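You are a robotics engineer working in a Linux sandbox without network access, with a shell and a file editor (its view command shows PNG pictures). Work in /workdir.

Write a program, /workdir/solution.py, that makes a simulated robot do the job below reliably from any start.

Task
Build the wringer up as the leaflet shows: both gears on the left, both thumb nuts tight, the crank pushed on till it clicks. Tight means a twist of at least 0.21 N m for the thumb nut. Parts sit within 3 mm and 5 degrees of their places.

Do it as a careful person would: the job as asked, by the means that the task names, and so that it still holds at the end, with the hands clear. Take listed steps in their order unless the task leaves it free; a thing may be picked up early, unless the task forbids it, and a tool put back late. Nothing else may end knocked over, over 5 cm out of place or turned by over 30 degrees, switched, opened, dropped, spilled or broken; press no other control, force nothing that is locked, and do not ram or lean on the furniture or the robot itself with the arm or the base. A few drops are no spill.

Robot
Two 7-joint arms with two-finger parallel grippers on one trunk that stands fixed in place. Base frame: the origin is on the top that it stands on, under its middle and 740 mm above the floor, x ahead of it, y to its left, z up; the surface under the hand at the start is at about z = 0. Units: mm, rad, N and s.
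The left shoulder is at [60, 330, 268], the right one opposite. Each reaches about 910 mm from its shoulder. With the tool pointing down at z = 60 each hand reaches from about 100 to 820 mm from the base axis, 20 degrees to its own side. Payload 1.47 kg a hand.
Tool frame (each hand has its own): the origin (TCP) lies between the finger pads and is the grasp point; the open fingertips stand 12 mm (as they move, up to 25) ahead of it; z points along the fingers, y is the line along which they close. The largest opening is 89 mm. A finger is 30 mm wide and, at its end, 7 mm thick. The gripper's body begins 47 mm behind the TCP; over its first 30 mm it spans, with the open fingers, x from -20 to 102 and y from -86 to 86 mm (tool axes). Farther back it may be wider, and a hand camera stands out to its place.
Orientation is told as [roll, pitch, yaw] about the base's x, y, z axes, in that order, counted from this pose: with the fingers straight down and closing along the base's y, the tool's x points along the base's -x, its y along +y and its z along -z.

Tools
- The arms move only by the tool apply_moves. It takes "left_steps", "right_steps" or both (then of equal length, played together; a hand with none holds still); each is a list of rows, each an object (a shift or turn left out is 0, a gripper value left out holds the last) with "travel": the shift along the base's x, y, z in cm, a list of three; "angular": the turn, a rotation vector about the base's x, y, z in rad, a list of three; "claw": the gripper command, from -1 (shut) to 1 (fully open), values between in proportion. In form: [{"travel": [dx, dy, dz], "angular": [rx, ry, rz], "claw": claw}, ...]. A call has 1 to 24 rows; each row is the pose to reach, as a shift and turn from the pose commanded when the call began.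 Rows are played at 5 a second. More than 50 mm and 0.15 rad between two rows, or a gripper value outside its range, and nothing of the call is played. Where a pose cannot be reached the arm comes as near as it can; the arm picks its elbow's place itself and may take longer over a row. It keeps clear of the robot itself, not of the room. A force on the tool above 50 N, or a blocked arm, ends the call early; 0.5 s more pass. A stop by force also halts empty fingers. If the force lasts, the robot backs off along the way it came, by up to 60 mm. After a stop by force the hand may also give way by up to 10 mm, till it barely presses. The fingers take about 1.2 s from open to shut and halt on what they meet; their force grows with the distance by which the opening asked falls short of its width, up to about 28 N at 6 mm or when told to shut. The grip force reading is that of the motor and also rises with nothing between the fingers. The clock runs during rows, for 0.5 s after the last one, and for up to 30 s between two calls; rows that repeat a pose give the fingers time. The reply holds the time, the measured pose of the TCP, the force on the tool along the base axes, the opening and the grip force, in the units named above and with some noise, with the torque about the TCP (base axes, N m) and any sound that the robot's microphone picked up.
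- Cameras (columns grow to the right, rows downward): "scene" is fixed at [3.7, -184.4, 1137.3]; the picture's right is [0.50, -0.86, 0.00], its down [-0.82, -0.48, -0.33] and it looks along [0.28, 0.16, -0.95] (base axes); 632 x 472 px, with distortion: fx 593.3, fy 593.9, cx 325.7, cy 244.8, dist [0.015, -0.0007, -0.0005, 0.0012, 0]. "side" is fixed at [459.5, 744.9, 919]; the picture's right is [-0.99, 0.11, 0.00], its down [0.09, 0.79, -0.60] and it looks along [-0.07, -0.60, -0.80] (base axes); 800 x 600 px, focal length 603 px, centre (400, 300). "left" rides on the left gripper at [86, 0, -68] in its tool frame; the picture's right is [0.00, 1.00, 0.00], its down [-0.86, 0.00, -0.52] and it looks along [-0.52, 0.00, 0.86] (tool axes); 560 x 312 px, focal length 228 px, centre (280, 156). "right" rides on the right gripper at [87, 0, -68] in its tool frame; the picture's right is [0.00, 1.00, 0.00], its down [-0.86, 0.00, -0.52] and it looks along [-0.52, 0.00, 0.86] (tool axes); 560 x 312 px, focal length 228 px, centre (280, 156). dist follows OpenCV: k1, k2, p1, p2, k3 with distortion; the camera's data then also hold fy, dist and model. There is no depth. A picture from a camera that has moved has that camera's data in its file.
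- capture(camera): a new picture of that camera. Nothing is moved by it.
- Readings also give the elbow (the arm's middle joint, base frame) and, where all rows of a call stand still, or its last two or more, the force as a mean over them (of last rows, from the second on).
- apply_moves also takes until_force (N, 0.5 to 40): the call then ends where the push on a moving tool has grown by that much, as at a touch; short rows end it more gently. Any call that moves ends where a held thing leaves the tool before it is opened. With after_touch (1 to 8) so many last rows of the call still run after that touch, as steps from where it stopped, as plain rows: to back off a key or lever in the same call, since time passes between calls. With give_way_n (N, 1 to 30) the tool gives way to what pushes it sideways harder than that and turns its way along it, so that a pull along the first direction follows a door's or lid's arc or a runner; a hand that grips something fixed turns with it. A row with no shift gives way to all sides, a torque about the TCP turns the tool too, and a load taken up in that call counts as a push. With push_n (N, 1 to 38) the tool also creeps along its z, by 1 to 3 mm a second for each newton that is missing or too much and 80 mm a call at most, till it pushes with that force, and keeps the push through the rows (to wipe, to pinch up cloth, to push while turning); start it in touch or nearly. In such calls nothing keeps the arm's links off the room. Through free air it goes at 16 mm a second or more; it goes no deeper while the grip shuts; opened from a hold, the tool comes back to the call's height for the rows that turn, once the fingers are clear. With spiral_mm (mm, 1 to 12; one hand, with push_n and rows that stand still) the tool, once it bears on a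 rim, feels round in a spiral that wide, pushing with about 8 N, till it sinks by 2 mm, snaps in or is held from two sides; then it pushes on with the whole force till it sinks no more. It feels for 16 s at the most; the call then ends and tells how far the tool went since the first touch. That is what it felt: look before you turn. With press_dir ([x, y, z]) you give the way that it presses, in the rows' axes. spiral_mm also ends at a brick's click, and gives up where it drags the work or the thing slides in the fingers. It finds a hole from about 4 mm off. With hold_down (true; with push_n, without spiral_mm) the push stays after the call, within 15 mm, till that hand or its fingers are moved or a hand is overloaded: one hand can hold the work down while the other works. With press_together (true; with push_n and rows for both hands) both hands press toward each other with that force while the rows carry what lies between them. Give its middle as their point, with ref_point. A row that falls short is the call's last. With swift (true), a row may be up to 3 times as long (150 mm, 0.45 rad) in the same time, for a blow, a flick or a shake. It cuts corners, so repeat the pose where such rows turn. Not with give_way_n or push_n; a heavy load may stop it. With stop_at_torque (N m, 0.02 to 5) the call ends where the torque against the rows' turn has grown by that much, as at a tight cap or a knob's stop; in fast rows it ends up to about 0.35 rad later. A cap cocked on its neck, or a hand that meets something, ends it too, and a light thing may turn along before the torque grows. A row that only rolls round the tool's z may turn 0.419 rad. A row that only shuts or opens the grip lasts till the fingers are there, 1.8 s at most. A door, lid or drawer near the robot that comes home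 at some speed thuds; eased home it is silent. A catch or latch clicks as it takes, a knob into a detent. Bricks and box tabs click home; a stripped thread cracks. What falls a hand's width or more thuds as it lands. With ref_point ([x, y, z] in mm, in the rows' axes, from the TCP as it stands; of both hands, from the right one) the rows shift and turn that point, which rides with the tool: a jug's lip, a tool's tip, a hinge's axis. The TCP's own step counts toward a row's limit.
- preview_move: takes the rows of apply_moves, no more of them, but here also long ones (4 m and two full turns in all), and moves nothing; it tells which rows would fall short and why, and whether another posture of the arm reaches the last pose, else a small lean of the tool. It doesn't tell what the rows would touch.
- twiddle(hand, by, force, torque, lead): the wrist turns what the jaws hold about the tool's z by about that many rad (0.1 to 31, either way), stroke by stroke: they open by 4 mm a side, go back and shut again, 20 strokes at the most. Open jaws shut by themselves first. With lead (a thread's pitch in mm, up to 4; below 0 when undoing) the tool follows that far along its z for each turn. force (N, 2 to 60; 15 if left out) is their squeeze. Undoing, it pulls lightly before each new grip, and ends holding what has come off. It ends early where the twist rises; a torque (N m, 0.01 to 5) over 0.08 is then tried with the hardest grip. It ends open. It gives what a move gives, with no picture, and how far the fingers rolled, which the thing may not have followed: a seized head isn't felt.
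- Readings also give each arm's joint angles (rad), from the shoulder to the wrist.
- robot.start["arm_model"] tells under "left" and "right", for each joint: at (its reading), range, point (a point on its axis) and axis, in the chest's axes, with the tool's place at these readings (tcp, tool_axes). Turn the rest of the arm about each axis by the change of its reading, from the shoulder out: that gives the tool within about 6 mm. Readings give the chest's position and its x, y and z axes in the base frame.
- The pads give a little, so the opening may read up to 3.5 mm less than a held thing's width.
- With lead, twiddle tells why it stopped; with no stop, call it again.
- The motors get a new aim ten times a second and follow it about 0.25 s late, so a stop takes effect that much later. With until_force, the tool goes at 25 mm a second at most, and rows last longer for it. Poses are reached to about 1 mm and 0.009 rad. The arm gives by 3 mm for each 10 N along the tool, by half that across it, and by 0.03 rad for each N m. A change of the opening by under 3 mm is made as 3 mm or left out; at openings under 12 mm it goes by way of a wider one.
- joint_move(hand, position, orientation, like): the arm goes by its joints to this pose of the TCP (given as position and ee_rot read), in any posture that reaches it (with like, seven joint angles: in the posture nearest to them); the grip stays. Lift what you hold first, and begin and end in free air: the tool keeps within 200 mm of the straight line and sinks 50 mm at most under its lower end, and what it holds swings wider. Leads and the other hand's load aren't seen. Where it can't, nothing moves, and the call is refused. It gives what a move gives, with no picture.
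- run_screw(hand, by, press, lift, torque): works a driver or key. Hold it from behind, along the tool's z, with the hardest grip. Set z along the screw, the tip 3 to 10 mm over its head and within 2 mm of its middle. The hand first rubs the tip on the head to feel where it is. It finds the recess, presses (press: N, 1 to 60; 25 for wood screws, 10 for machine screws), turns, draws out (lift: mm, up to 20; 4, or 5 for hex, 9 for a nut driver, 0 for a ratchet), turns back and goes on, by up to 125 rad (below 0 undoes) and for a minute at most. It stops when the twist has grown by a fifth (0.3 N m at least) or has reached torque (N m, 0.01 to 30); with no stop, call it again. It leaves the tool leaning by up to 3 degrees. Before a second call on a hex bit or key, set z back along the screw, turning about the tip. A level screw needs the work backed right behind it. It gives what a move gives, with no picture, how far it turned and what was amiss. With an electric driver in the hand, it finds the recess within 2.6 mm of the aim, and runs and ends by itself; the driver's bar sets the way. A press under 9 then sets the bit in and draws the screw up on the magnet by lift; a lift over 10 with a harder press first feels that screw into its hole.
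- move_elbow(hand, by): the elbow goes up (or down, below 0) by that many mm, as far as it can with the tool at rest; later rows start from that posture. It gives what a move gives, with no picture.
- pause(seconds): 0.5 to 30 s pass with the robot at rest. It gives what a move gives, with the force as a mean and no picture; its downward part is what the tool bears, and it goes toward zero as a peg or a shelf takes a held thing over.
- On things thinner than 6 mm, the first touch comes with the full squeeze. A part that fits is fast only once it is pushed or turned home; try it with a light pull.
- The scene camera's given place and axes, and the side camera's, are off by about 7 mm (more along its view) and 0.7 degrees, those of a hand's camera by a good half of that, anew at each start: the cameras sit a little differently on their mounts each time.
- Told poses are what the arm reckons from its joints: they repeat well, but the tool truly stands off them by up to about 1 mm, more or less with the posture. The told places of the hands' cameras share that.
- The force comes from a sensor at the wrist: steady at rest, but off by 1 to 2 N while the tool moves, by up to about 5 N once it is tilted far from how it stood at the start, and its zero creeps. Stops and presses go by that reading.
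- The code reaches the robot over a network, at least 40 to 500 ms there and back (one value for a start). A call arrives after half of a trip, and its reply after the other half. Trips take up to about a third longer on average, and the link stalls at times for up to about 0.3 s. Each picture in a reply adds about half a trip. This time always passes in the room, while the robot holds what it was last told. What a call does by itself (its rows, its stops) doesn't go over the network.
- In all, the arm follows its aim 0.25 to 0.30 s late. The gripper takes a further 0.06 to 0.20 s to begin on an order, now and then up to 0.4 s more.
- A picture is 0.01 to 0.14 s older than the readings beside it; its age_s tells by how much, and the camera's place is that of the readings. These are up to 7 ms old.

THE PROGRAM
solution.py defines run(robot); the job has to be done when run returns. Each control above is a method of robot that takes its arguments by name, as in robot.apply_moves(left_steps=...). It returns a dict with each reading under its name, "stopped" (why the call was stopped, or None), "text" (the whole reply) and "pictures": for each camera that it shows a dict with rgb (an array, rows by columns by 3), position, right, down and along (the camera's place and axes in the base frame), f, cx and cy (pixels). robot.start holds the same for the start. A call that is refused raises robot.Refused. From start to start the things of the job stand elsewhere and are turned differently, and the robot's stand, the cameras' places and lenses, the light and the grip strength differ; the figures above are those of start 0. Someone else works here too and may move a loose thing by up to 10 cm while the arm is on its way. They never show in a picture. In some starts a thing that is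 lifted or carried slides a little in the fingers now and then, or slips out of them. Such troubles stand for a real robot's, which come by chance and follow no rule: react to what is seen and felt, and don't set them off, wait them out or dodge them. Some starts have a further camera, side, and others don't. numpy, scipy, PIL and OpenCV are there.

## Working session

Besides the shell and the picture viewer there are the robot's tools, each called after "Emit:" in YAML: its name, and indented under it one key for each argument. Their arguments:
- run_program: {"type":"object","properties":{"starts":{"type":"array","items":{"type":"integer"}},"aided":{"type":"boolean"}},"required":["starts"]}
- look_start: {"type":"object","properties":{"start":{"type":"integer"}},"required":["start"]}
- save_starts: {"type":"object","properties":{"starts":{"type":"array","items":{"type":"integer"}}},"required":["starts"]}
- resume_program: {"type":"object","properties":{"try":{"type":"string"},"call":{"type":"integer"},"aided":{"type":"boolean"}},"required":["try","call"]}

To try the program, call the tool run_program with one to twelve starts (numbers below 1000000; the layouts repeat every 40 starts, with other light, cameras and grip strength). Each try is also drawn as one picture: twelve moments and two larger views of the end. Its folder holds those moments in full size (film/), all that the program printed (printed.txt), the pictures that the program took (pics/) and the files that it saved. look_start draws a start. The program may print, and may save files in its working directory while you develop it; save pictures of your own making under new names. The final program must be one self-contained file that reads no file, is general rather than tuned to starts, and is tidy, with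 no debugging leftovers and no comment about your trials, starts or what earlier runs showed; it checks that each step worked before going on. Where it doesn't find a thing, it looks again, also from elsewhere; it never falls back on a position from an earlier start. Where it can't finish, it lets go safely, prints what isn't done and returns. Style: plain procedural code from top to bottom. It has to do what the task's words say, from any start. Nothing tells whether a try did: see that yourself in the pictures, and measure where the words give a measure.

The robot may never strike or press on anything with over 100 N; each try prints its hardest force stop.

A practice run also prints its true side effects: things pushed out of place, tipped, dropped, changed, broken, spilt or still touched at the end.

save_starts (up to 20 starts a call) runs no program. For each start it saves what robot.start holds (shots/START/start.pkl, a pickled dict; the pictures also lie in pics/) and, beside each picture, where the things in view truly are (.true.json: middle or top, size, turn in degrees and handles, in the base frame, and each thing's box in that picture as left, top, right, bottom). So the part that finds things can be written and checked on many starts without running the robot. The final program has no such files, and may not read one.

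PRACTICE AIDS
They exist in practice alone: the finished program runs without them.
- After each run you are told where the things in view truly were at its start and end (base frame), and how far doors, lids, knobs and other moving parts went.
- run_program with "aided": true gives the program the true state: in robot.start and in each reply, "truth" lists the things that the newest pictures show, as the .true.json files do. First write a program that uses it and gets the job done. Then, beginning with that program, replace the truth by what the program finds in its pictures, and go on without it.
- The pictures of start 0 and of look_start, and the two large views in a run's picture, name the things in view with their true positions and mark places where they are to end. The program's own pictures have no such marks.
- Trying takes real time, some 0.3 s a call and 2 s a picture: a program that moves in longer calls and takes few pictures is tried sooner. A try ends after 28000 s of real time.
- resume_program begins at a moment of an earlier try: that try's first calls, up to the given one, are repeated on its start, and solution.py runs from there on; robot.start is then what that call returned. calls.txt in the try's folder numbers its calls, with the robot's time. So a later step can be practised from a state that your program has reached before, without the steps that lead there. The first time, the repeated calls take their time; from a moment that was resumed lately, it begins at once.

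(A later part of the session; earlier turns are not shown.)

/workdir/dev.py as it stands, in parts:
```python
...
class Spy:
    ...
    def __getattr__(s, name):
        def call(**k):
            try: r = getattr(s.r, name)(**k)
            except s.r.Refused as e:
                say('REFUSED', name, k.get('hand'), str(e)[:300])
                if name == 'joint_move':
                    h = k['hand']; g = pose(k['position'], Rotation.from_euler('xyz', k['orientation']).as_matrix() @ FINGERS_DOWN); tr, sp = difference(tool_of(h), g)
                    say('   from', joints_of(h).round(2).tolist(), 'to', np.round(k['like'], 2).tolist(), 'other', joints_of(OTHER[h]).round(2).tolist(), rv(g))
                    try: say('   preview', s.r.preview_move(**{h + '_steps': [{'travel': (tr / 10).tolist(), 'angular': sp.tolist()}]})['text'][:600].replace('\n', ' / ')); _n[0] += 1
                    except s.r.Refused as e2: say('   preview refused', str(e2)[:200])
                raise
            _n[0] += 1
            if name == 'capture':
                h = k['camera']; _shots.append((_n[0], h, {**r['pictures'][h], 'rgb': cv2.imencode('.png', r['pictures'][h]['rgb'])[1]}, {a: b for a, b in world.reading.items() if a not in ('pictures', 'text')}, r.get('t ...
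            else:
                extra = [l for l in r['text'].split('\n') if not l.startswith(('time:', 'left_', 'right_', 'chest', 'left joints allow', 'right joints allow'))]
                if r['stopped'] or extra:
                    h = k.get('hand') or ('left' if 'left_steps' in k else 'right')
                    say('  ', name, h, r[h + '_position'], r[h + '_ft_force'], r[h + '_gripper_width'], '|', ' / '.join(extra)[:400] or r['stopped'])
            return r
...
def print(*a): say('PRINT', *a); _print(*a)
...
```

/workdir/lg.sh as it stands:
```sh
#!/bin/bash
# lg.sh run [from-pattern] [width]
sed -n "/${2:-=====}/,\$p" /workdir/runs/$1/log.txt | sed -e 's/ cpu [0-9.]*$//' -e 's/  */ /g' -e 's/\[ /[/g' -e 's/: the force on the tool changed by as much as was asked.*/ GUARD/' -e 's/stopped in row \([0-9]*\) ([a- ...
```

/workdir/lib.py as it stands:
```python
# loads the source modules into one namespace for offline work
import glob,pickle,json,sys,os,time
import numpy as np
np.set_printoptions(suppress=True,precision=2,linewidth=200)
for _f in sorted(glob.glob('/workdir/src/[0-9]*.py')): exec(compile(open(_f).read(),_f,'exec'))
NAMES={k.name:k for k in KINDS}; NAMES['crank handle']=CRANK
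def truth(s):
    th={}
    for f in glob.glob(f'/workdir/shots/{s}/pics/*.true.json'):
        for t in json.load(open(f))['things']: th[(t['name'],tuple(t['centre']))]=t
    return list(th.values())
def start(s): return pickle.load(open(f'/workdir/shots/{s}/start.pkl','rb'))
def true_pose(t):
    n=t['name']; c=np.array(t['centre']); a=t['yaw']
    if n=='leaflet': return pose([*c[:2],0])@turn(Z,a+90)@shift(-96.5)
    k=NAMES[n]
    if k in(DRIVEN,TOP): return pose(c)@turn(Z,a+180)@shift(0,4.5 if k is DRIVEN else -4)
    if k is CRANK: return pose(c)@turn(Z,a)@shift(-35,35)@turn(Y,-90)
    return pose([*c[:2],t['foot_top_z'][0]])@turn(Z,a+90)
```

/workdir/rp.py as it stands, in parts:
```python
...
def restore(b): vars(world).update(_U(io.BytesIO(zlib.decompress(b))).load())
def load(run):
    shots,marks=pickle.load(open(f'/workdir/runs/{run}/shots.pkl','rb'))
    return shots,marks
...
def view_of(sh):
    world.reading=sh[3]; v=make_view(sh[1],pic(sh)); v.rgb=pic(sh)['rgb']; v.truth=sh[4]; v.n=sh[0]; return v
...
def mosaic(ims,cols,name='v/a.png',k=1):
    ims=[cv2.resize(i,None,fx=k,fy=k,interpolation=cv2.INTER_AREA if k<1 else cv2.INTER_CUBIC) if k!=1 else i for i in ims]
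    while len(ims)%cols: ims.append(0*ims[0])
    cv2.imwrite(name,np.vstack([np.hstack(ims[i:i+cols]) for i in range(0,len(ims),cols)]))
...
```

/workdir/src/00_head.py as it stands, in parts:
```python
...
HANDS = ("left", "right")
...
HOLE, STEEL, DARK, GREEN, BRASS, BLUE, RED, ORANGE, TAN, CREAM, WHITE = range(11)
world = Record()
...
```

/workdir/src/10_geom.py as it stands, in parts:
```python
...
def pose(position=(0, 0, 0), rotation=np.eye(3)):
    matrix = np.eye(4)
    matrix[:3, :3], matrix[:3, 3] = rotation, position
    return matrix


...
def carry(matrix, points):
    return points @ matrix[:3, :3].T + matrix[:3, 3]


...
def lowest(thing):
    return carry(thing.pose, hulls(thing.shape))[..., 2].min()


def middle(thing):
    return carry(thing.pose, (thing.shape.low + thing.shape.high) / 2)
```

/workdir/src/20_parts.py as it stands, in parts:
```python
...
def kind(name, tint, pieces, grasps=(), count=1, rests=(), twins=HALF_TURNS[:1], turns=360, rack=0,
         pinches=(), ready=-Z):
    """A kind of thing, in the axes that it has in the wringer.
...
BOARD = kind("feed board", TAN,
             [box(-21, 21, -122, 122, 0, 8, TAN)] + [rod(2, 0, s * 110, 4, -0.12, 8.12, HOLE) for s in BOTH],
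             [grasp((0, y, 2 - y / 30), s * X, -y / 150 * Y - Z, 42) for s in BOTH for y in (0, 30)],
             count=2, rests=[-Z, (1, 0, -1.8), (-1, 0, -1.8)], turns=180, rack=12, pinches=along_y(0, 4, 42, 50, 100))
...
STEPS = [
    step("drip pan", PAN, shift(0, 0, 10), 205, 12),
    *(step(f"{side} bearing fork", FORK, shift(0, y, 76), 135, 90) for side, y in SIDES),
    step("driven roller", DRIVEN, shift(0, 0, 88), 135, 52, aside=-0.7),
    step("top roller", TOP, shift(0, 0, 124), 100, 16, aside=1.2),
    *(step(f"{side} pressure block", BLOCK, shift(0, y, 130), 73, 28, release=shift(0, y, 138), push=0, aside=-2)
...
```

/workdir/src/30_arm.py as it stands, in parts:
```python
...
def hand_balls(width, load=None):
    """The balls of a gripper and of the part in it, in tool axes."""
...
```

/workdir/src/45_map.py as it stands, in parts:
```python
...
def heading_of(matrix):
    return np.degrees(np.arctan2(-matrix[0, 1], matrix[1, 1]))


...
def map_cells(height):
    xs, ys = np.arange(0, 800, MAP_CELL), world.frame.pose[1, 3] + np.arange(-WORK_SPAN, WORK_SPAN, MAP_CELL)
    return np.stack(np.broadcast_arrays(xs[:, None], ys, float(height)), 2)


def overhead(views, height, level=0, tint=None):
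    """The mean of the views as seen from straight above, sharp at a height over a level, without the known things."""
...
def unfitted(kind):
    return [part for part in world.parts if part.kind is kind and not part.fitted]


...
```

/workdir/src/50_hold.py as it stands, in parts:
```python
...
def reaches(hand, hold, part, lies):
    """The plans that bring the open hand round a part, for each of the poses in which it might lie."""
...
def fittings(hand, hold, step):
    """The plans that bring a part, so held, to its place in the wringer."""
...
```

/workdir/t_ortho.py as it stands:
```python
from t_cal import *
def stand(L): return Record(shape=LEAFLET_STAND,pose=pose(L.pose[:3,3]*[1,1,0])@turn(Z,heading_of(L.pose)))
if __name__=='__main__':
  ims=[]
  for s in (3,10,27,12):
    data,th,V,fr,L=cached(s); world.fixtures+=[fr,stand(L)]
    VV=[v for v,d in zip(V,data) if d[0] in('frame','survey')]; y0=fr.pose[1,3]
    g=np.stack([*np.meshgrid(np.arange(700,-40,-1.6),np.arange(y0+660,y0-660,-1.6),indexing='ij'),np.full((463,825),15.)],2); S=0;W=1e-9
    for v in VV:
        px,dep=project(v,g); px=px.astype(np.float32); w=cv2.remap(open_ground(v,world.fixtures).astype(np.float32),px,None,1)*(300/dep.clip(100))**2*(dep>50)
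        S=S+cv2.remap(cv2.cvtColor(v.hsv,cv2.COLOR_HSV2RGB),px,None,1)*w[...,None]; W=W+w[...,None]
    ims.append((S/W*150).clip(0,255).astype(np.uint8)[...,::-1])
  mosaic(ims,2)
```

```bash
cd /workdir; ./lg.sh 020_start106 "DROP pressure spring" 190 | head -50; echo ....; ./lg.sh 020_start101 "===== right pressure" 210 | head -48
```

```text
[889 1745] DROP pressure spring late pace 0 from [0. 63.1 242.9]
[889 1745] PRINT left spring: dropped on purpose
[889 1745] ===== left spring
[911 1787] identify 1 views at [285. -79.6 0. ]: pressure spring 0.90 [287.3 -94.9 9. ] up [-0. 0. 1.]
[915 1795] identify 2 views at [285. -79.6 0. ]: pressure spring 0.96 [287.6 -95.6 9. ] up [-0. -0. 1.]
[915 1795] claim TRUTH [([288.0, -95.0, 9.0], -167.0, 0)]
[915 1795] find_again pressure spring
[922 1806] examine 0.88 [-0. -1.2 -0.1]
[927 1814] pick_up pressure spring left sup 0.88 moved [0.8 -0.3 0.1] width 16.5 cost 0.6 lean 20
[931 1826] post_watcher ['right', 'left'] cam [-24. 256. 391.]
[934 1827] mg 2 sup 0.76 change [1.7 -0.4 -1.1 -0. -0.2 -0.1] at [-2.8 111. 210.5 0.1 -0.5 179.8] ERR [-0.1 0.4 -0.7] yaw -76.0 tilt 0
[939 1833] mg 2 sup 0.40 change [-1. 0.2 0. 0. 0.1 0.1] at [-0.3 109.3 164.2 0.1 -0.4 -179.7] ERR [0.4 -0.2 -0.9] yaw -76.0 tilt 0
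[941 1836] insert at [-1.2 109.6 141.3 -0.1 0.2 179.8] F [0.5, 0.2, -0.1]
[947 1842] inspect [-0.7 -0.3 0.9 -0.2 -1.3 -0. ] sup 0.88 ERR [0.8 0.4 0.9] yaw -75.0 tilt 3
[947 1842] ===== right spring
[955 1858] PRINT right spring: the pressure spring does not lie as it was seen
[955 1858] ===== right spring
[973 1896] identify 1 views at [300. 187.9 155. ]: pressure spring 0.92 [336.9 162.9 163.9] up [0. -0. 1.]
[978 1904] identify 2 views at [300. 187.9 155. ]: pressure spring 0.48 [336.5 163.3 164. ] up [0. -0. 1.]
[981 1911] identify 3 views at [300. 187.9 155. ]: pressure spring 0.45 [327.8 160.5 164. ] up [-0. -0. 1.]
[1099 2170] PRINT right spring: the pressure spring was not found
[1099 2170] ===== right spring
[1099 2170] PRINT right spring: not found again
[1099 2170] ===== right spring
[1099 2170] PRINT right spring: not found again
[1099 2170] ===== right spring
[1099 2170] PRINT right spring: not found again
[1099 2170] ===== right spring
[1099 2170] PRINT right spring: not found again
[1099 2170] ===== right spring
[1099 2170] PRINT right spring: not found again
[1099 2170] ===== right spring
[1099 2170] PRINT right spring: not found again
[1099 2170] ===== right spring
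[1099 2170] PRINT right spring: not found again
[1099 2170] FAILED right spring the right spring could not be fitted
[1099 2170] PRINT Giving up: the right spring could not be fitted. Not done: right spring, top bar, left thumb nut, right thumb nut, near feed board, far feed board, crank.
[1101 2196] END real 2188
....
[563 1103] ===== right pressure block
[563 1103] plan_relay True
[570 1118] examine 0.87 [0.3 -0.8 0.1]
[575 1127] pick_up pressure block right sup 0.87 moved [0. 0.5 -0.1] width 36.0 cost 2.6 lean 50
[577 1128] am right [102.8, -466.6, 161.7] [0.6, 0.7, 0.3] 50.0 | heard: thud
[578 1132] DROP pressure block tilt 0 pace 0 from [103.2 -459.8 143.2]
[578 1132] PRINT right pressure block: dropped on purpose
[578 1132] ===== right pressure block
[585 1143] identify 1 views at [112.5 -397.2 0. ]: pressure block 0.87 [115.3 -397.8 11. ] up [-0. -0. 1.]
[588 1153] identify 2 views at [112.5 -397.2 0. ]: pressure block 0.91 [115.1 -397.5 11. ] up [0. 0. 1.]
[588 1153] claim TRUTH [([115.0, -398.0, 11.0], 20.0, 0)]
[588 1153] find_again pressure block
[588 1153] plan_relay True
[595 1170] examine 0.86 [0.4 -0.4 0. ]
[596 1170] am right [121.3, -415.8, 48.9] [0.6, 0.6, 0.4] 39.2 | right hand out of reach, approached as far as the arm can: row 3 (row 3: the arm would meet the robot's body; short by 7.0 mm and 0.0 rad)
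[596 1172] PRINT right pressure block: the right hand does not reach the pressure block
[598 1175] ===== right pressure block
[598 1175] plan_relay True
[605 1185] examine 0.86 [-0.1 -0.1 0.1]
[606 1185] am right [122.2, -416.1, 48.7] [0.7, 0.7, 0.5] 39.2 | right hand out of reach, approached as far as the arm can: row 3 (row 3: the arm would meet the robot's body; short by 7.0 mm and 0.0 rad)
[606 1187] PRINT right pressure block: the right hand does not reach the pressure block
[608 1190] ===== right pressure block
[608 1190] plan_relay True
[615 1202] examine 0.84 [-0.6 1.2 -0.2]
[616 1202] am right [120.5, -415.2, 61.7] [0.8, 0.4, 0.6] 39.2 | right hand out of reach, approached as far as the arm can: row 2 (row 2: the arm would meet the robot's body; short by 8.0 mm and 0.0 rad)
[616 1203] PRINT right pressure block: the right hand does not reach the pressure block
[618 1206] ===== right pressure block
[618 1206] plan_relay True
[625 1216] examine 0.90 [-0.2 -0.1 -0.1]
[626 1216] am right [118.8, -411.8, 52.2] [0.2, 0.7, 0.6] 39.2 | right hand out of reach, approached as far as the arm can: row 3 (row 3: the arm would meet the robot's body; short by 6.0 mm and 0.0 rad)
[626 1218] PRINT right pressure block: the right hand does not reach the pressure block
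[628 1221] ===== right pressure block
[628 1221] plan_relay True
[636 1235] examine 0.84 [-0.2 -0.2 0.1]
[637 1235] am right [122.4, -414.7, 65.0] [0.8, 0.7, 0.5] 39.2 | right hand out of reach, approached as far as the arm can: row 2 (row 2: the arm would meet the robot's body; short by 11.0 mm and 0.0 rad)
[637 1236] PRINT right pressure block: the right hand does not reach the pressure block
[639 1239] ===== right pressure block
[639 1239] plan_relay True
[647 1250] examine 0.89 [0.2 -0.4 0.1]
[648 1250] am right [122.5, -416.1, 47.1] [0.8, 0.7, 0.7] 39.2 | right hand out of reach, approached as far as the arm can: row 3 (row 3: the arm would meet the robot's body; short by 6.0 mm and 0.0 rad)
[649 1252] am right [122.3, -416.1, 43.9] [0.7, 0.5, 0.6] 39.2 | right hand out of reach, approached as far as the arm can: row 1 (row 1: the arm would meet the robot's body; short by 4.0 mm and 0.0 rad)
[649 1253] PRINT right pressure block: the right hand does not reach the pressure block
[651 1256] ===== right pressure block
[651 1256] plan_relay True
[658 1268] examine 0.79 [-0.3 0.3 -0.2]
[659 1268] am right [120.1, -415.2, 61.6] [0.7, 0.4, 0.8] 39.2 | right hand out of reach, approached as far as the arm can: row 2 (row 2: the arm would meet the robot's body; short by 8.0 mm and 0.0 rad)
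[659 1270] PRINT right pressure block: the right hand does not reach the pressure block
[661 1273] ===== right pressure block
```

```bash
cd /workdir; sed -i "s/'right joints allow'))/'right joints allow', 'head pan', 'hardest press', 'stops so far'))/" dev.py; ./lg.sh 020_start103 "===== far feed" 170 | head -64; grep -h "PRINT.*left the" runs/01[2-9]*/log.txt runs/020*/log.txt | sed 's/.*: the//' | sort | uniq -c
```

```text
[1235 2362] ===== far feed board
[1242 2371] examine 0.99 [-0.1 -0.4 -0. ]
[1247 2379] pick_up feed board right sup 0.99 moved [-0.6 -0.7 1.1] width 42.2 cost 1.2 lean 0
[1250 2383] DROP feed board tilt 0 pace 10 from [342. 22.8 117.5]
[1250 2383] PRINT far feed board: dropped on purpose
[1250 2383] ===== far feed board
[1257 2392] identify 1 views at [370. 35.5 0. ]: feed board 0.81 [368.8 36.2 10.5] up [0.4 0. 0.9]
[1261 2401] identify 2 views at [370. 35.5 0. ]: feed board 0.89 [368.7 37. 10.2] up [0.4 -0. 0.9]
[1261 2401] claim TRUTH [([368.0, 37.0, 11.0], -90.0, 19)]
[1261 2401] find_again feed board
[1261 2401] plan_relay True
[1270 2418] examine 0.90 [-0.2 0. 0.2]
[1275 2426] pick_up feed board right sup 0.90 moved [-0.3 -1.3 -1.1] width 42.2 cost 0.7 lean 20
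[1279 2433] am right [210.3, -251.9, 29.1] [1.4, -0.2, 1.2] 42.2 | row 7 GUARD
[1286 2447] identify 1 views at [209.9 -153.8 0. ]: feed board 0.99 [212.3 -154.3 3.1] up [0. 0. 1.]
[1291 2459] identify 2 views at [209.9 -153.8 0. ]: feed board 0.98 [211. -153.6 3.7] up [0.1 0. 1. ]
[1291 2459] claim TRUTH [([211.0, -154.0, 4.0], -90.0, 0)]
[1291 2459] put_down feed board at [210. -252.3 31. ]
[1291 2459] plan_relay True
[1298 2474] examine 0.99 [-0.2 -0. 0.2]
[1303 2482] pick_up feed board left sup 0.99 moved [1.1 -1.7 1.3] width 42.2 cost 0.6 lean 20
[1306 2487] am left [209.8, -156.9, 32.0] [-0.9, 0.4, 0.2] 42.2 | row 6 GUARD
[1313 2499] identify 1 views at [209.8 -154.5 0. ]: feed board 0.99 [210.8 -152.1 3.8] up [-0. 0. 1.]
[1316 2505] identify 2 views at [209.8 -154.5 0. ]: feed board 0.99 [210.4 -152. 4. ] up [0.1 -0. 1. ]
[1316 2505] claim TRUTH [([210.0, -153.0, 4.0], -90.0, 0)]
[1316 2505] put_down feed board at [210. -156.6 33.2]
[1316 2505] plan_relay True
[1323 2522] examine 0.99 [-0.3 1.2 -0.5]
[1328 2531] pick_up feed board left sup 0.99 moved [0. -1.7 0.7] width 42.2 cost 0.6 lean 20
[1331 2535] am left [210.1, -156.4, 30.4] [-0.8, 0.5, -0.2] 42.2 | row 7 GUARD
[1338 2548] identify 1 views at [210.1 -154.3 0. ]: feed board 0.99 [210.8 -151.7 3.8] up [-0. 0. 1.]
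[1341 2554] identify 2 views at [210.1 -154.3 0. ]: feed board 0.99 [210.2 -151.8 2.9] up [0.1 -0. 1. ]
[1341 2554] claim TRUTH [([210.0, -153.0, 4.0], -90.0, 0)]
[1341 2554] put_down feed board at [210. -156.6 31.7]
[1341 2554] PRINT far feed board: no way was found to bring the far feed board to its place
[1341 2554] ===== far feed board
[1347 2564] identify 1 views at [212.5 -157. 0. ]: feed board 0.99 [210.6 -152.2 3.3] up [-0. 0. 1.]
[1350 2570] identify 2 views at [212.5 -157. 0. ]: feed board 0.97 [211. -151.8 4.4] up [-0.1 0. 1. ]
[1350 2570] claim TRUTH [([210.0, -153.0, 4.0], -90.0, 0)]
[1350 2570] find_again feed board
[1350 2570] plan_relay True
[1357 2588] examine 0.99 [0.4 -0.3 -0.1]
[1362 2596] pick_up feed board left sup 0.99 moved [-0.7 0.5 -0.7] width 42.2 cost 0.6 lean 20
[1365 2601] am left [210.5, -156.8, 29.7] [-0.9, 0.6, 0.0] 42.2 | row 7 GUARD
[1372 2613] identify 1 views at [210.6 -154.7 0. ]: feed board 0.98 [211.9 -155. 4.2] up [-0. -0. 1.]
[1375 2620] identify 2 views at [210.6 -154.7 0. ]: feed board 0.99 [211.3 -154.9 3.2] up [0.1 -0. 1. ]
[1375 2620] claim TRUTH [([211.0, -156.0, 4.0], -90.0, 0)]
[1375 2620] put_down feed board at [210. -156.6 30.7]
[1375 2620] plan_relay True
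[1382 2638] examine 0.99 [-0. 0.8 -0.2]
[1387 2646] pick_up feed board left sup 0.99 moved [0.2 -2.3 1.5] width 42.2 cost 0.6 lean 20
[1390 2650] am left [209.7, -156.8, 31.4] [-0.7, 0.4, 0.2] 42.2 | row 7 GUARD
[1397 2662] identify 1 views at [209.7 -154.6 0. ]: feed board 0.99 [210.5 -152. 3.7] up [0. 0. 1.]
[1400 2668] identify 2 views at [209.7 -154.6 0. ]: feed board 1.00 [210.2 -152. 2.8] up [0.1 -0. 1. ]
[1400 2668] claim TRUTH [([210.0, -153.0, 4.0], -90.0, 0)]
[1400 2668] put_down feed board at [210. -156.6 32.6]
[1400 2668] plan_relay True
[1407 2687] examine 0.99 [-0.1 1.6 -0.7]
[1412 2695] pick_up feed board left sup 0.99 moved [0.3 -1.5 1.9] width 42.2 cost 0.6 lean 20
[1422 2711] identify 1 views at [210.2 -155.1 0. ]: feed board 0.99 [211.3 -153.2 3.9] up [-0. -0. 1.]
[1425 2718] identify 2 views at [210.2 -155.1 0. ]: feed board 0.99 [210.7 -153.2 2.9] up [0.1 -0. 1. ]
[1425 2718] claim TRUTH [([210.0, -154.0, 4.0], -90.0, 0)]
[1425 2718] put_down feed board at [210. -156.6 33. ]
[1425 2718] PRINT far feed board: no way was found to bring the far feed board to its place
      4  crank left the left hand
      1  crank left the right hand
      1  drip pan left the right hand
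      1  driven roller left the left hand
      2  feed board left the left hand
      2  feed board left the right hand
      1  pressure block left the right hand
      1  pressure spring left the right hand
      1  thumb nut left the left hand
      4  thumb nut left the right hand
      2  top bar left the right hand
```

```bash
cd /workdir; ./lg.sh 020_start108 "=====" 150 | grep -E "DROP|PRINT|claim|find_again|crank_offset|shove|heard|END|TILTS|plan_relay" | head -90
```

```text
[217 456] am right [359.2, -347.3, 286.4] [1.6, -0.1, 0.2] 36.9 | heard: thud
[218 460] DROP bearing fork late pace 8 from [10.6 -97. 246.9]
[218 460] PRINT right bearing fork: dropped on purpose
[228 477] claim TRUTH [([442.0, -596.0, 12.0], 177.0, 90)]
[228 477] find_again bearing fork
[228 477] plan_relay True
[246 507] PRINT right bearing fork: no clear way for the right arm
[259 533] claim TRUTH [([442.0, -596.0, 12.0], 177.0, 90)]
[259 533] plan_relay True
[290 593] claim TRUTH [([420.0, -540.0, 25.0], -90.0, 0)]
[341 693] DROP driven roller late pace 0 from [-21.9 73.3 238.7]
[341 693] PRINT driven roller: dropped on purpose
[351 712] claim TRUTH [([262.0, -292.0, 41.0], -113.0, 80)]
[351 712] find_again driven roller
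[387 805] PRINT driven roller: the driven roller has slid too far in the fingers
[405 875] claim TRUTH [([258.0, -310.0, 41.0], 65.0, 80)]
[498 1085] am right [345.0, -171.4, 257.2] [0.8, -0.1, 0.6] 37.5 | heard: thud
[499 1090] DROP pressure block late pace 3 from [5.1 79.2 236.9]
[499 1090] PRINT left pressure block: dropped on purpose
[514 1121] claim TRUTH [([472.0, -187.0, 11.0], 133.0, 147)]
[514 1121] find_again pressure block
[549 1182] plan_relay True
[578 1245] claim TRUTH [([456.0, -260.0, 11.0], -46.0, 147)]
[578 1245] plan_relay True
[618 1333] claim TRUTH [([431.0, -320.0, 18.0], -1.0, 90)]
[618 1333] find_again pressure block
[618 1333] plan_relay True
[648 1400] claim TRUTH [([455.0, -332.0, 11.0], 0.0, 0)]
[699 1490] am left [337.9, -170.2, 256.6] [-0.4, -0.3, -1.0] 30.4 | heard: thud
[700 1494] DROP pressure spring late pace 0 from [-10.6 80.4 230.9]
[700 1494] PRINT left spring: dropped on purpose
[717 1531] claim TRUTH [([109.0, -59.0, 8.0], 177.0, 90)]
[717 1531] find_again pressure spring
[753 1602] plan_relay True
[778 1678] claim TRUTH [([175.0, -120.0, 8.0], 135.0, 90)]
[778 1678] plan_relay True
[814 1755] claim TRUTH [([177.0, -121.0, 9.0], 158.0, 180)]
[899 1908] DROP thumb nut late pace 0 from [2.6 59.1 228.4]
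[899 1908] PRINT left thumb nut: dropped on purpose
[977 2138] claim TRUTH [([341.0, -190.0, 178.0], 174.0, 0)]
[977 2138] find_again thumb nut
[1038 2425] DROP thumb nut late pace 8 from [17.4 -89.4 241.2]
[1038 2425] PRINT right thumb nut: dropped on purpose
[1344 3325] claim TRUTH [([356.0, -306.0, 178.0], 147.0, 0)]
[1344 3325] find_again thumb nut
[1431 3646] DROP feed board late pace 0 from [82.2 26.2 183.5]
[1431 3646] PRINT far feed board: dropped on purpose
[1441 3665] claim TRUTH [([469.0, -218.0, 4.0], -111.0, 0)]
[1441 3665] find_again feed board
[1474 3721] plan_relay True
[1506 3791] claim TRUTH [([560.0, 90.0, 34.0], 89.0, 3)]
[1527 3841] DROP crank late pace 3 from [-2.1 -232.4 65. ]
[1527 3841] PRINT crank: dropped on purpose
[1537 3861] claim TRUTH [([273.0, -471.0, 12.0], -1.0, 90)]
[1537 3861] find_again crank
[1537 3861] plan_relay True
[1564 3920] claim TRUTH [([279.0, -437.0, 34.0], 134.0, 3)]
[1590 3971] shove 30 [2.3, 0.0, -1.7] [340.5 -407.8 97.3]
[1598 3982] am right [340.6, -424.2, 87.5] [-2.4, -30.2, 0.3] 0.0 | heard: snap
[1599 3989] shove 38 [0.9, -0.7, 0.3] [340.4 -424.6 87.6]
[1612 4010] crank_offset [-0.3 -0.7]
[1627 4038] TILTS end left [('crank', [0, -161, 54], 90), ('driven', [0, -5, 88], 90), ('block', [0, -110, 141], 0), ('block', [0, 110, 141], 0), ('sp
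[1636 4054] TILTS end right [('crank', [0, -161, 54], 90), ('driven', [0, -5, 88], 90), ('block', [0, -110, 141], 0), ('block', [0, 110, 141], 0), ('s
[1637 4059] END real 3859
```

```bash
cd /workdir; cat > t_x.py <<'EOF'
from rp import *
from t_plan import dry
shots,marks=load('020_start103')
for n in (1292,1317):
    m=[m for m in marks if m[1]>=n-1 and m[0]=='pick_up'][0]; restore(m[2]); world.reading=[s for s in shots if s[0]<=n][-1][3]
    st=STEPS[13]; p=unfitted(BOARD)[0]; print(middle(p),p.pose[2,:3],lowest(p),heading_of(p.pose))
    offers=[(h,hold,pl) for h in HANDS for hold in st.kind.grasps if (pl:=fittings(h,hold,st))]
    for h,hold,pl in offers:
        tool=p.pose@hold.pose; rows=hand_balls(50); print(h,hold.pose[:3,3],hold.pose[:3,1],[round(q.cost,1) for q in pl],[round(q.cost,1) for q in reaches(h,hold,p,[p.pose])],(carry(tool,rows[:,:3])[:,2]-rows[:,3]).min())
EOF
python3 t_x.py;  ./lg.sh 020_start108 "DROP thumb" 150 | grep -E "identify|DROP|claim" | head -90
```

```text
[ 211.   -153.6     3.66] [0.14 0.   0.99] -3.682809165715246 -0.33156373695166974
left [ 0.   34.64 24.22] [1. 0. 0.] [np.float64(1.6)] [] -4.675011480896178
left [ 0.   34.64 24.22] [-1. -0. -0.] [np.float64(1.4)] [] -4.675011480896178
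right [ 0.    0.   25.67] [1. 0. 0.] [np.float64(1.2)] [] -1.4770640952836054
right [ 0.   34.64 24.22] [1. 0. 0.] [np.float64(1.3)] [] -4.675011480896178
right [ 0.    0.   25.67] [-1. -0. -0.] [np.float64(1.2)] [] -1.4770640952836054
right [ 0.   34.64 24.22] [-1. -0. -0.] [np.float64(1.3)] [] -4.675011480896178
[ 210.45 -151.99    4.01] [ 0.1  -0.    0.99] -2.118683047806587 0.27377930143436513
left [ 0.   34.64 24.22] [1. 0. 0.] [np.float64(1.6)] [] -3.2519826205968414
left [ 0.   34.64 24.22] [-1. -0. -0.] [np.float64(1.4)] [] -3.2519826205968414
right [ 0.    0.   25.67] [1. 0. 0.] [np.float64(1.2)] [] 0.13374850422170326
right [ 0.   34.64 24.22] [1. 0. 0.] [np.float64(1.3)] [] -3.2519826205968414
right [ 0.    0.   25.67] [-1. -0. -0.] [np.float64(1.2)] [] 0.13374850422170326
right [ 0.   34.64 24.22] [-1. -0. -0.] [np.float64(1.3)] [] -3.2519826205968414
[899 1908] DROP thumb nut late pace 0 from [2.6 59.1 228.4]
[907 1922] identify 1 views at [172.5 -745.6 0. ]: thumb nut 0.50 [178.7 -759.7 13.7] up [-1. 0. 0.]
[910 1928] identify 2 views at [172.5 -745.6 0. ]: pressure block 0.34 [200.9 -762.2 10.9] up [0. 0. 1.]
[913 1941] identify 3 views at [172.5 -745.6 0. ]: pressure block 0.43 [182.8 -762.1 11.1] up [-0. -1. -0.]
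[916 1950] identify 1 views at [37.5 -748.1 0. ]: thumb nut 0.44 [8.1 -756.1 13.7] up [-1. -0. -0.]
[919 1958] identify 2 views at [37.5 -748.1 0. ]: pressure block 0.47 [28.2 -776.5 18. ] up [-1. 0. 0.]
[922 1966] identify 3 views at [37.5 -748.1 0. ]: pressure block 0.43 [4.8 -761. 11.4] up [0. -1. 0.]
[925 1976] identify 1 views at [197.5 -738.1 0. ]: thumb nut 0.51 [198.2 -759.4 13.7] up [-1. 0. 0.]
[928 1982] identify 2 views at [197.5 -738.1 0. ]: bearing fork 0.40 [188.4 -763.7 17.7] up [-1. -0. -0.]
[931 1995] identify 3 views at [197.5 -738.1 0. ]: pressure block 0.40 [165.8 -762.1 11.2] up [0. -1. -0.]
[944 2030] identify 1 views at [537.5 -735.6 0. ]: thumb nut 0.48 [561.5 -757.5 13.7] up [-1. -0. 0.]
[947 2036] identify 2 views at [537.5 -735.6 0. ]: thumb nut 0.47 [563.9 -756.7 13.6] up [-1. 0. 0.]
[950 2049] identify 3 views at [537.5 -735.6 0. ]: pressure block 0.40 [537.3 -761.5 10.9] up [0. -0. 1.]
[953 2060] identify 1 views at [502.5 -735.6 0. ]: thumb nut 0.50 [533.4 -757.5 13.7] up [-1. -0. 0.]
[956 2067] identify 2 views at [502.5 -735.6 0. ]: thumb nut 0.51 [488.4 -756.8 13.7] up [-1. -0. 0.]
[959 2079] identify 3 views at [502.5 -735.6 0. ]: pressure block 0.40 [512.1 -761.4 11.1] up [-0. -0. 1.]
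[962 2089] identify 1 views at [640. -738.1 0. ]: pressure block 0.45 [637.1 -760.4 11.5] up [-0. -1. 0.]
[965 2096] identify 2 views at [640. -738.1 0. ]: pressure block 0.31 [626.1 -764. 17.9] up [-1. 0. -0.]
[968 2105] identify 3 views at [640. -738.1 0. ]: thumb nut 0.34 [622.6 -755.7 13.7] up [-1. 0. -0.]
[972 2126] identify 1 views at [340. -193.1 168. ]: thumb nut 0.93 [340.2 -190.5 174.6] up [0. -0. 1.]
[977 2138] identify 2 views at [340. -193.1 168. ]: thumb nut 0.94 [341.3 -190.6 174.7] up [0. -0. 1.]
[977 2138] claim TRUTH [([341.0, -190.0, 178.0], 174.0, 0)]
[1038 2425] DROP thumb nut late pace 8 from [17.4 -89.4 241.2]
[1045 2439] identify 1 views at [297.5 -750.6 0. ]: thumb nut 0.48 [297.4 -759.5 13.7] up [-1. -0. 0.]
[1048 2446] identify 2 views at [297.5 -750.6 0. ]: pressure block 0.38 [275. -762.2 10.8] up [-0. 0. 1.]
[1051 2460] identify 3 views at [297.5 -750.6 0. ]: bearing fork 0.56 [287.4 -762.9 17.8] up [-1. 0. 0.]
[1054 2472] identify 1 views at [252.5 -750.6 0. ]: bearing fork 0.69 [269. -761.5 18.1] up [-1. 0. -0.]
[1057 2480] identify 2 views at [252.5 -750.6 0. ]: bearing fork 0.42 [268.7 -761.6 18.1] up [-1. 0. -0.]
[1060 2491] identify 3 views at [252.5 -750.6 0. ]: bearing fork 0.41 [236.4 -761.5 18. ] up [-1. -0. -0.]
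[1063 2504] identify 1 views at [337.5 -750.6 0. ]: thumb nut 0.50 [328.7 -759.3 13.7] up [-1. 0. 0.]
[1066 2511] identify 2 views at [337.5 -750.6 0. ]: pressure block 0.37 [366.6 -762.1 10.9] up [0. 0. 1.]
[1069 2524] identify 3 views at [337.5 -750.6 0. ]: bearing fork 0.47 [365.9 -761.6 25.1] up [-0. 0. 1.]
[1082 2556] identify 1 views at [120. -743.1 0. ]: pressure block 0.33 [150.2 -762.8 11. ] up [0. 0. 1.]
[1085 2564] identify 2 views at [120. -743.1 0. ]: pressure block 0.49 [149.8 -762.1 11.5] up [-0. -1. 0.]
[1088 2577] identify 3 views at [120. -743.1 0. ]: pressure block 0.49 [124.7 -761.7 11.3] up [-0. -1. 0.]
[1091 2590] identify 1 views at [272.5 -748.1 0. ]: pressure block 0.55 [272.4 -766.3 9.8] up [0. -0.8 -0.6]
[1094 2597] identify 2 views at [272.5 -748.1 0. ]: pressure block 0.44 [270.9 -762.2 11.3] up [-0. -1. -0.]
[1097 2610] identify 3 views at [272.5 -748.1 0. ]: pressure block 0.50 [272. -761.7 11.3] up [-0. -1. 0.]
[1100 2622] identify 1 views at [92.5 -743.1 0. ]: thumb nut 0.49 [88.1 -756.7 13.7] up [-1. -0. -0.]
[1103 2630] identify 2 views at [92.5 -743.1 0. ]: pressure block 0.40 [117.4 -763.5 10.7] up [-0. 0. 1.]
[1106 2641] identify 3 views at [92.5 -743.1 0. ]: pressure block 0.37 [118.1 -762.9 10.5] up [0. 0. 1.]
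[1109 2663] identify 1 views at [0. -418.1 25. ]: pressure block 0.05 [32. -392.9 43. ] up [-1. 0. 0.]
[1112 2669] identify 1 views at [257.5 -738.1 12. ]: pressure block 0.52 [260.6 -759.2 21.8] up [-0. -0.8 -0.6]
[1115 2677] identify 2 views at [257.5 -738.1 12. ]: thumb nut 0.45 [289. -757.1 25.7] up [-1. -0. 0.]
[1118 2690] identify 3 views at [257.5 -738.1 12. ]: thumb nut 0.37 [289.2 -757. 25.7] up [-1. -0. 0.]
[1121 2700] identify 1 views at [185. -738.1 12. ]: pressure block 0.47 [198.9 -759. 23.5] up [0. -1. -0.]
[1124 2708] identify 2 views at [185. -738.1 12. ]: pressure block 0.27 [180. -765.7 23.5] up [-0. -1. -0.]
[1164 2794] identify 1 views at [735. -663.1 0. ]: pressure block 0.56 [759.9 -634.9 11.5] up [0. -1. -0.]
[1167 2801] identify 2 views at [735. -663.1 0. ]: pressure block 0.41 [760.2 -632.7 11.6] up [-0. -1. -0.]
[1170 2816] identify 3 views at [735. -663.1 0. ]: bearing fork 0.37 [761.6 -686.2 24.9] up [-0. -0. 1.]
[1173 2829] identify 1 views at [750. -453.1 0. ]: thumb nut 0.46 [756.2 -474.6 13.7] up [-1. -0. 0.]
[1177 2855] identify 1 views at [735. -493.1 25. ]: pressure block 0.44 [750.3 -516.5 34.8] up [-0. -0.8 -0.6]
[1180 2863] identify 2 views at [735. -493.1 25. ]: pressure block 0.37 [750.8 -515.9 35. ] up [0. -0.8 -0.6]
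[1184 2875] identify 1 views at [250. -738.1 25. ]: thumb nut 0.47 [219. -755.1 38.7] up [-1. 0. -0.]
[1187 2883] identify 2 views at [250. -738.1 25. ]: pressure block 0.34 [279.4 -750.1 36.4] up [-0. -1. -0.]
[1190 2894] identify 3 views at [250. -738.1 25. ]: pressure block 0.26 [279.5 -750.2 36.4] up [-0. -1. -0.]
[1193 2905] identify 1 views at [207.5 -738.1 25. ]: pressure block 0.52 [220.5 -759.8 34.8] up [0. -0.8 -0.6]
[1196 2913] identify 2 views at [207.5 -738.1 25. ]: thumb nut 0.46 [225.1 -757.1 38.7] up [-1. 0. 0.]
[1199 2926] identify 3 views at [207.5 -738.1 25. ]: bearing fork 0.38 [221.8 -761.9 42.8] up [-1. 0. -0.]
[1243 3026] identify 1 views at [750. -455.6 0. ]: thumb nut 0.38 [756.4 -477.8 13.7] up [-1. -0. 0.]
[1247 3035] identify 2 views at [750. -455.6 0. ]: pressure block 0.45 [743.1 -490.8 9.8] up [-0. -0.8 -0.6]
[1251 3045] identify 1 views at [40. -753.1 0. ]: thumb nut 0.56 [53.6 -756.4 13.7] up [-1. -0. -0.]
[1254 3052] identify 2 views at [40. -753.1 0. ]: pressure block 0.49 [31. -778.3 18. ] up [-1. -0. 0.]
[1257 3062] identify 3 views at [40. -753.1 0. ]: bearing fork 0.39 [23.4 -761.9 17.8] up [-1. -0. -0.]
[1260 3095] identify 1 views at [62.5 -738.1 25. ]: thumb nut 0.50 [66.9 -759.4 38.7] up [-1. 0. 0.]
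[1263 3103] identify 2 views at [62.5 -738.1 25. ]: thumb nut 0.48 [66.8 -757.5 38.6] up [-1. 0. 0.]
[1266 3116] identify 3 views at [62.5 -738.1 25. ]: thumb nut 0.38 [66.2 -757.5 38.6] up [-1. 0. 0.]
[1270 3130] identify 1 views at [735. 94.4 25. ]: thumb nut 0.45 [757.9 109.9 38.7] up [-1. -0. -0.]
[1274 3138] identify 2 views at [735. 94.4 25. ]: pressure block 0.28 [746.7 90.5 36.1] up [-0. 0. 1.]
[1278 3148] identify 1 views at [735. 141.9 25. ]: thumb nut 0.57 [759.9 137.4 38.7] up [-1. 0. 0.]
[1282 3155] identify 2 views at [735. 141.9 25. ]: pressure block 0.32 [754.3 172.9 36.5] up [-0. -1. -0.]
[1286 3167] identify 3 views at [735. 141.9 25. ]: pressure block 0.29 [761.7 114.1 35.8] up [-0. 0. 1.]
[1330 3265] identify 1 views at [450. 136.9 0. ]: bearing fork 0.27 [472.9 107.2 18. ] up [-1. 0. -0.]
[1336 3279] identify 2 views at [450. 136.9 0. ]: bearing fork 0.30 [473. 119.4 18. ] up [-1. 0. 0.]
[1339 3312] identify 1 views at [357.5 -305.6 168. ]: thumb nut 0.70 [355.6 -306.2 174.7] up [0. 0. 1.]
[1344 3325] identify 2 views at [357.5 -305.6 168. ]: thumb nut 0.88 [355.2 -306.1 174.8] up [-0. -0. 1.]
[1344 3325] claim TRUTH [([356.0, -306.0, 178.0], 147.0, 0)]
[1431 3646] DROP feed board late pace 0 from [82.2 26.2 183.5]
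[1438 3658] identify 1 views at [465. -218.1 0. ]: feed board 0.98 [468.3 -218.2 4.9] up [-0. -0. 1.]
[1441 3665] identify 2 views at [465. -218.1 0. ]: feed board 0.99 [468.1 -218.4 4.2] up [-0. -0. 1.]
[1441 3665] claim TRUTH [([469.0, -218.0, 4.0], -111.0, 0)]
[1501 3779] identify 1 views at [560.3 89.6 0. ]: crank 0.58 [559.5 88.3 34.7] up [-0. -1. -0.]
[1506 3791] identify 2 views at [560.3 89.6 0. ]: crank 0.85 [559.9 89.1 34.3] up [0. -1. 0.]
[1506 3791] claim TRUTH [([560.0, 90.0, 34.0], 89.0, 3)]
[1527 3841] DROP crank late pace 3 from [-2.1 -232.4 65. ]
[1534 3854] identify 1 views at [272.5 -448.1 0. ]: crank 0.88 [272.5 -471.4 11.9] up [1. -0. -0.]
[1537 3861] identify 2 views at [272.5 -448.1 0. ]: crank 0.83 [272.4 -471.2 11.8] up [1. -0. -0.]
[1537 3861] claim TRUTH [([273.0, -471.0, 12.0], -1.0, 90)]
[1561 3914] identify 1 views at [279.8 -435.7 0. ]: crank 0.54 [278.5 -437.2 34.8] up [-0. -1. 0.]
[1564 3920] identify 2 views at [279.8 -435.7 0. ]: crank 0.80 [278.7 -436.8 34.5] up [-0. -1. 0.]
```

```bash
cd /workdir; cat > t_x.py <<'EOF'
from rp import *
shots,marks=load('020_start108')
m=[m for m in marks if m[0]=='find_again' and m[1]<=1045][-1]; restore(m[2])
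vs=[view_of(s) for s in shots if 1125<=s[0]<=1163]; print(len(vs))
ims=[]
for lv in (0,):
    pl=overhead(vs,10,lv,BRASS); im=np.uint8(np.clip(cv2.cvtColor(pl.hsv,cv2.COLOR_HSV2BGR)*170,0,255)); 
    im=cv2.resize(im,None,fx=3,fy=3); cv2.drawContours(im,[c*3 for c in cv2.findContours(np.uint8(world.table),cv2.RETR_EXTERNAL,cv2.CHAIN_APPROX_SIMPLE)[0]],-1,(255,0,255),1); ims.append(im)
mosaic(ims,1)
c=map_cells(0)[world.table]; print(c.min(0),c.max(0))
EOF
python3 t_x.py
```

```text
11
[   0.   -748.05    0.  ] [745.   316.95   0.  ]
```

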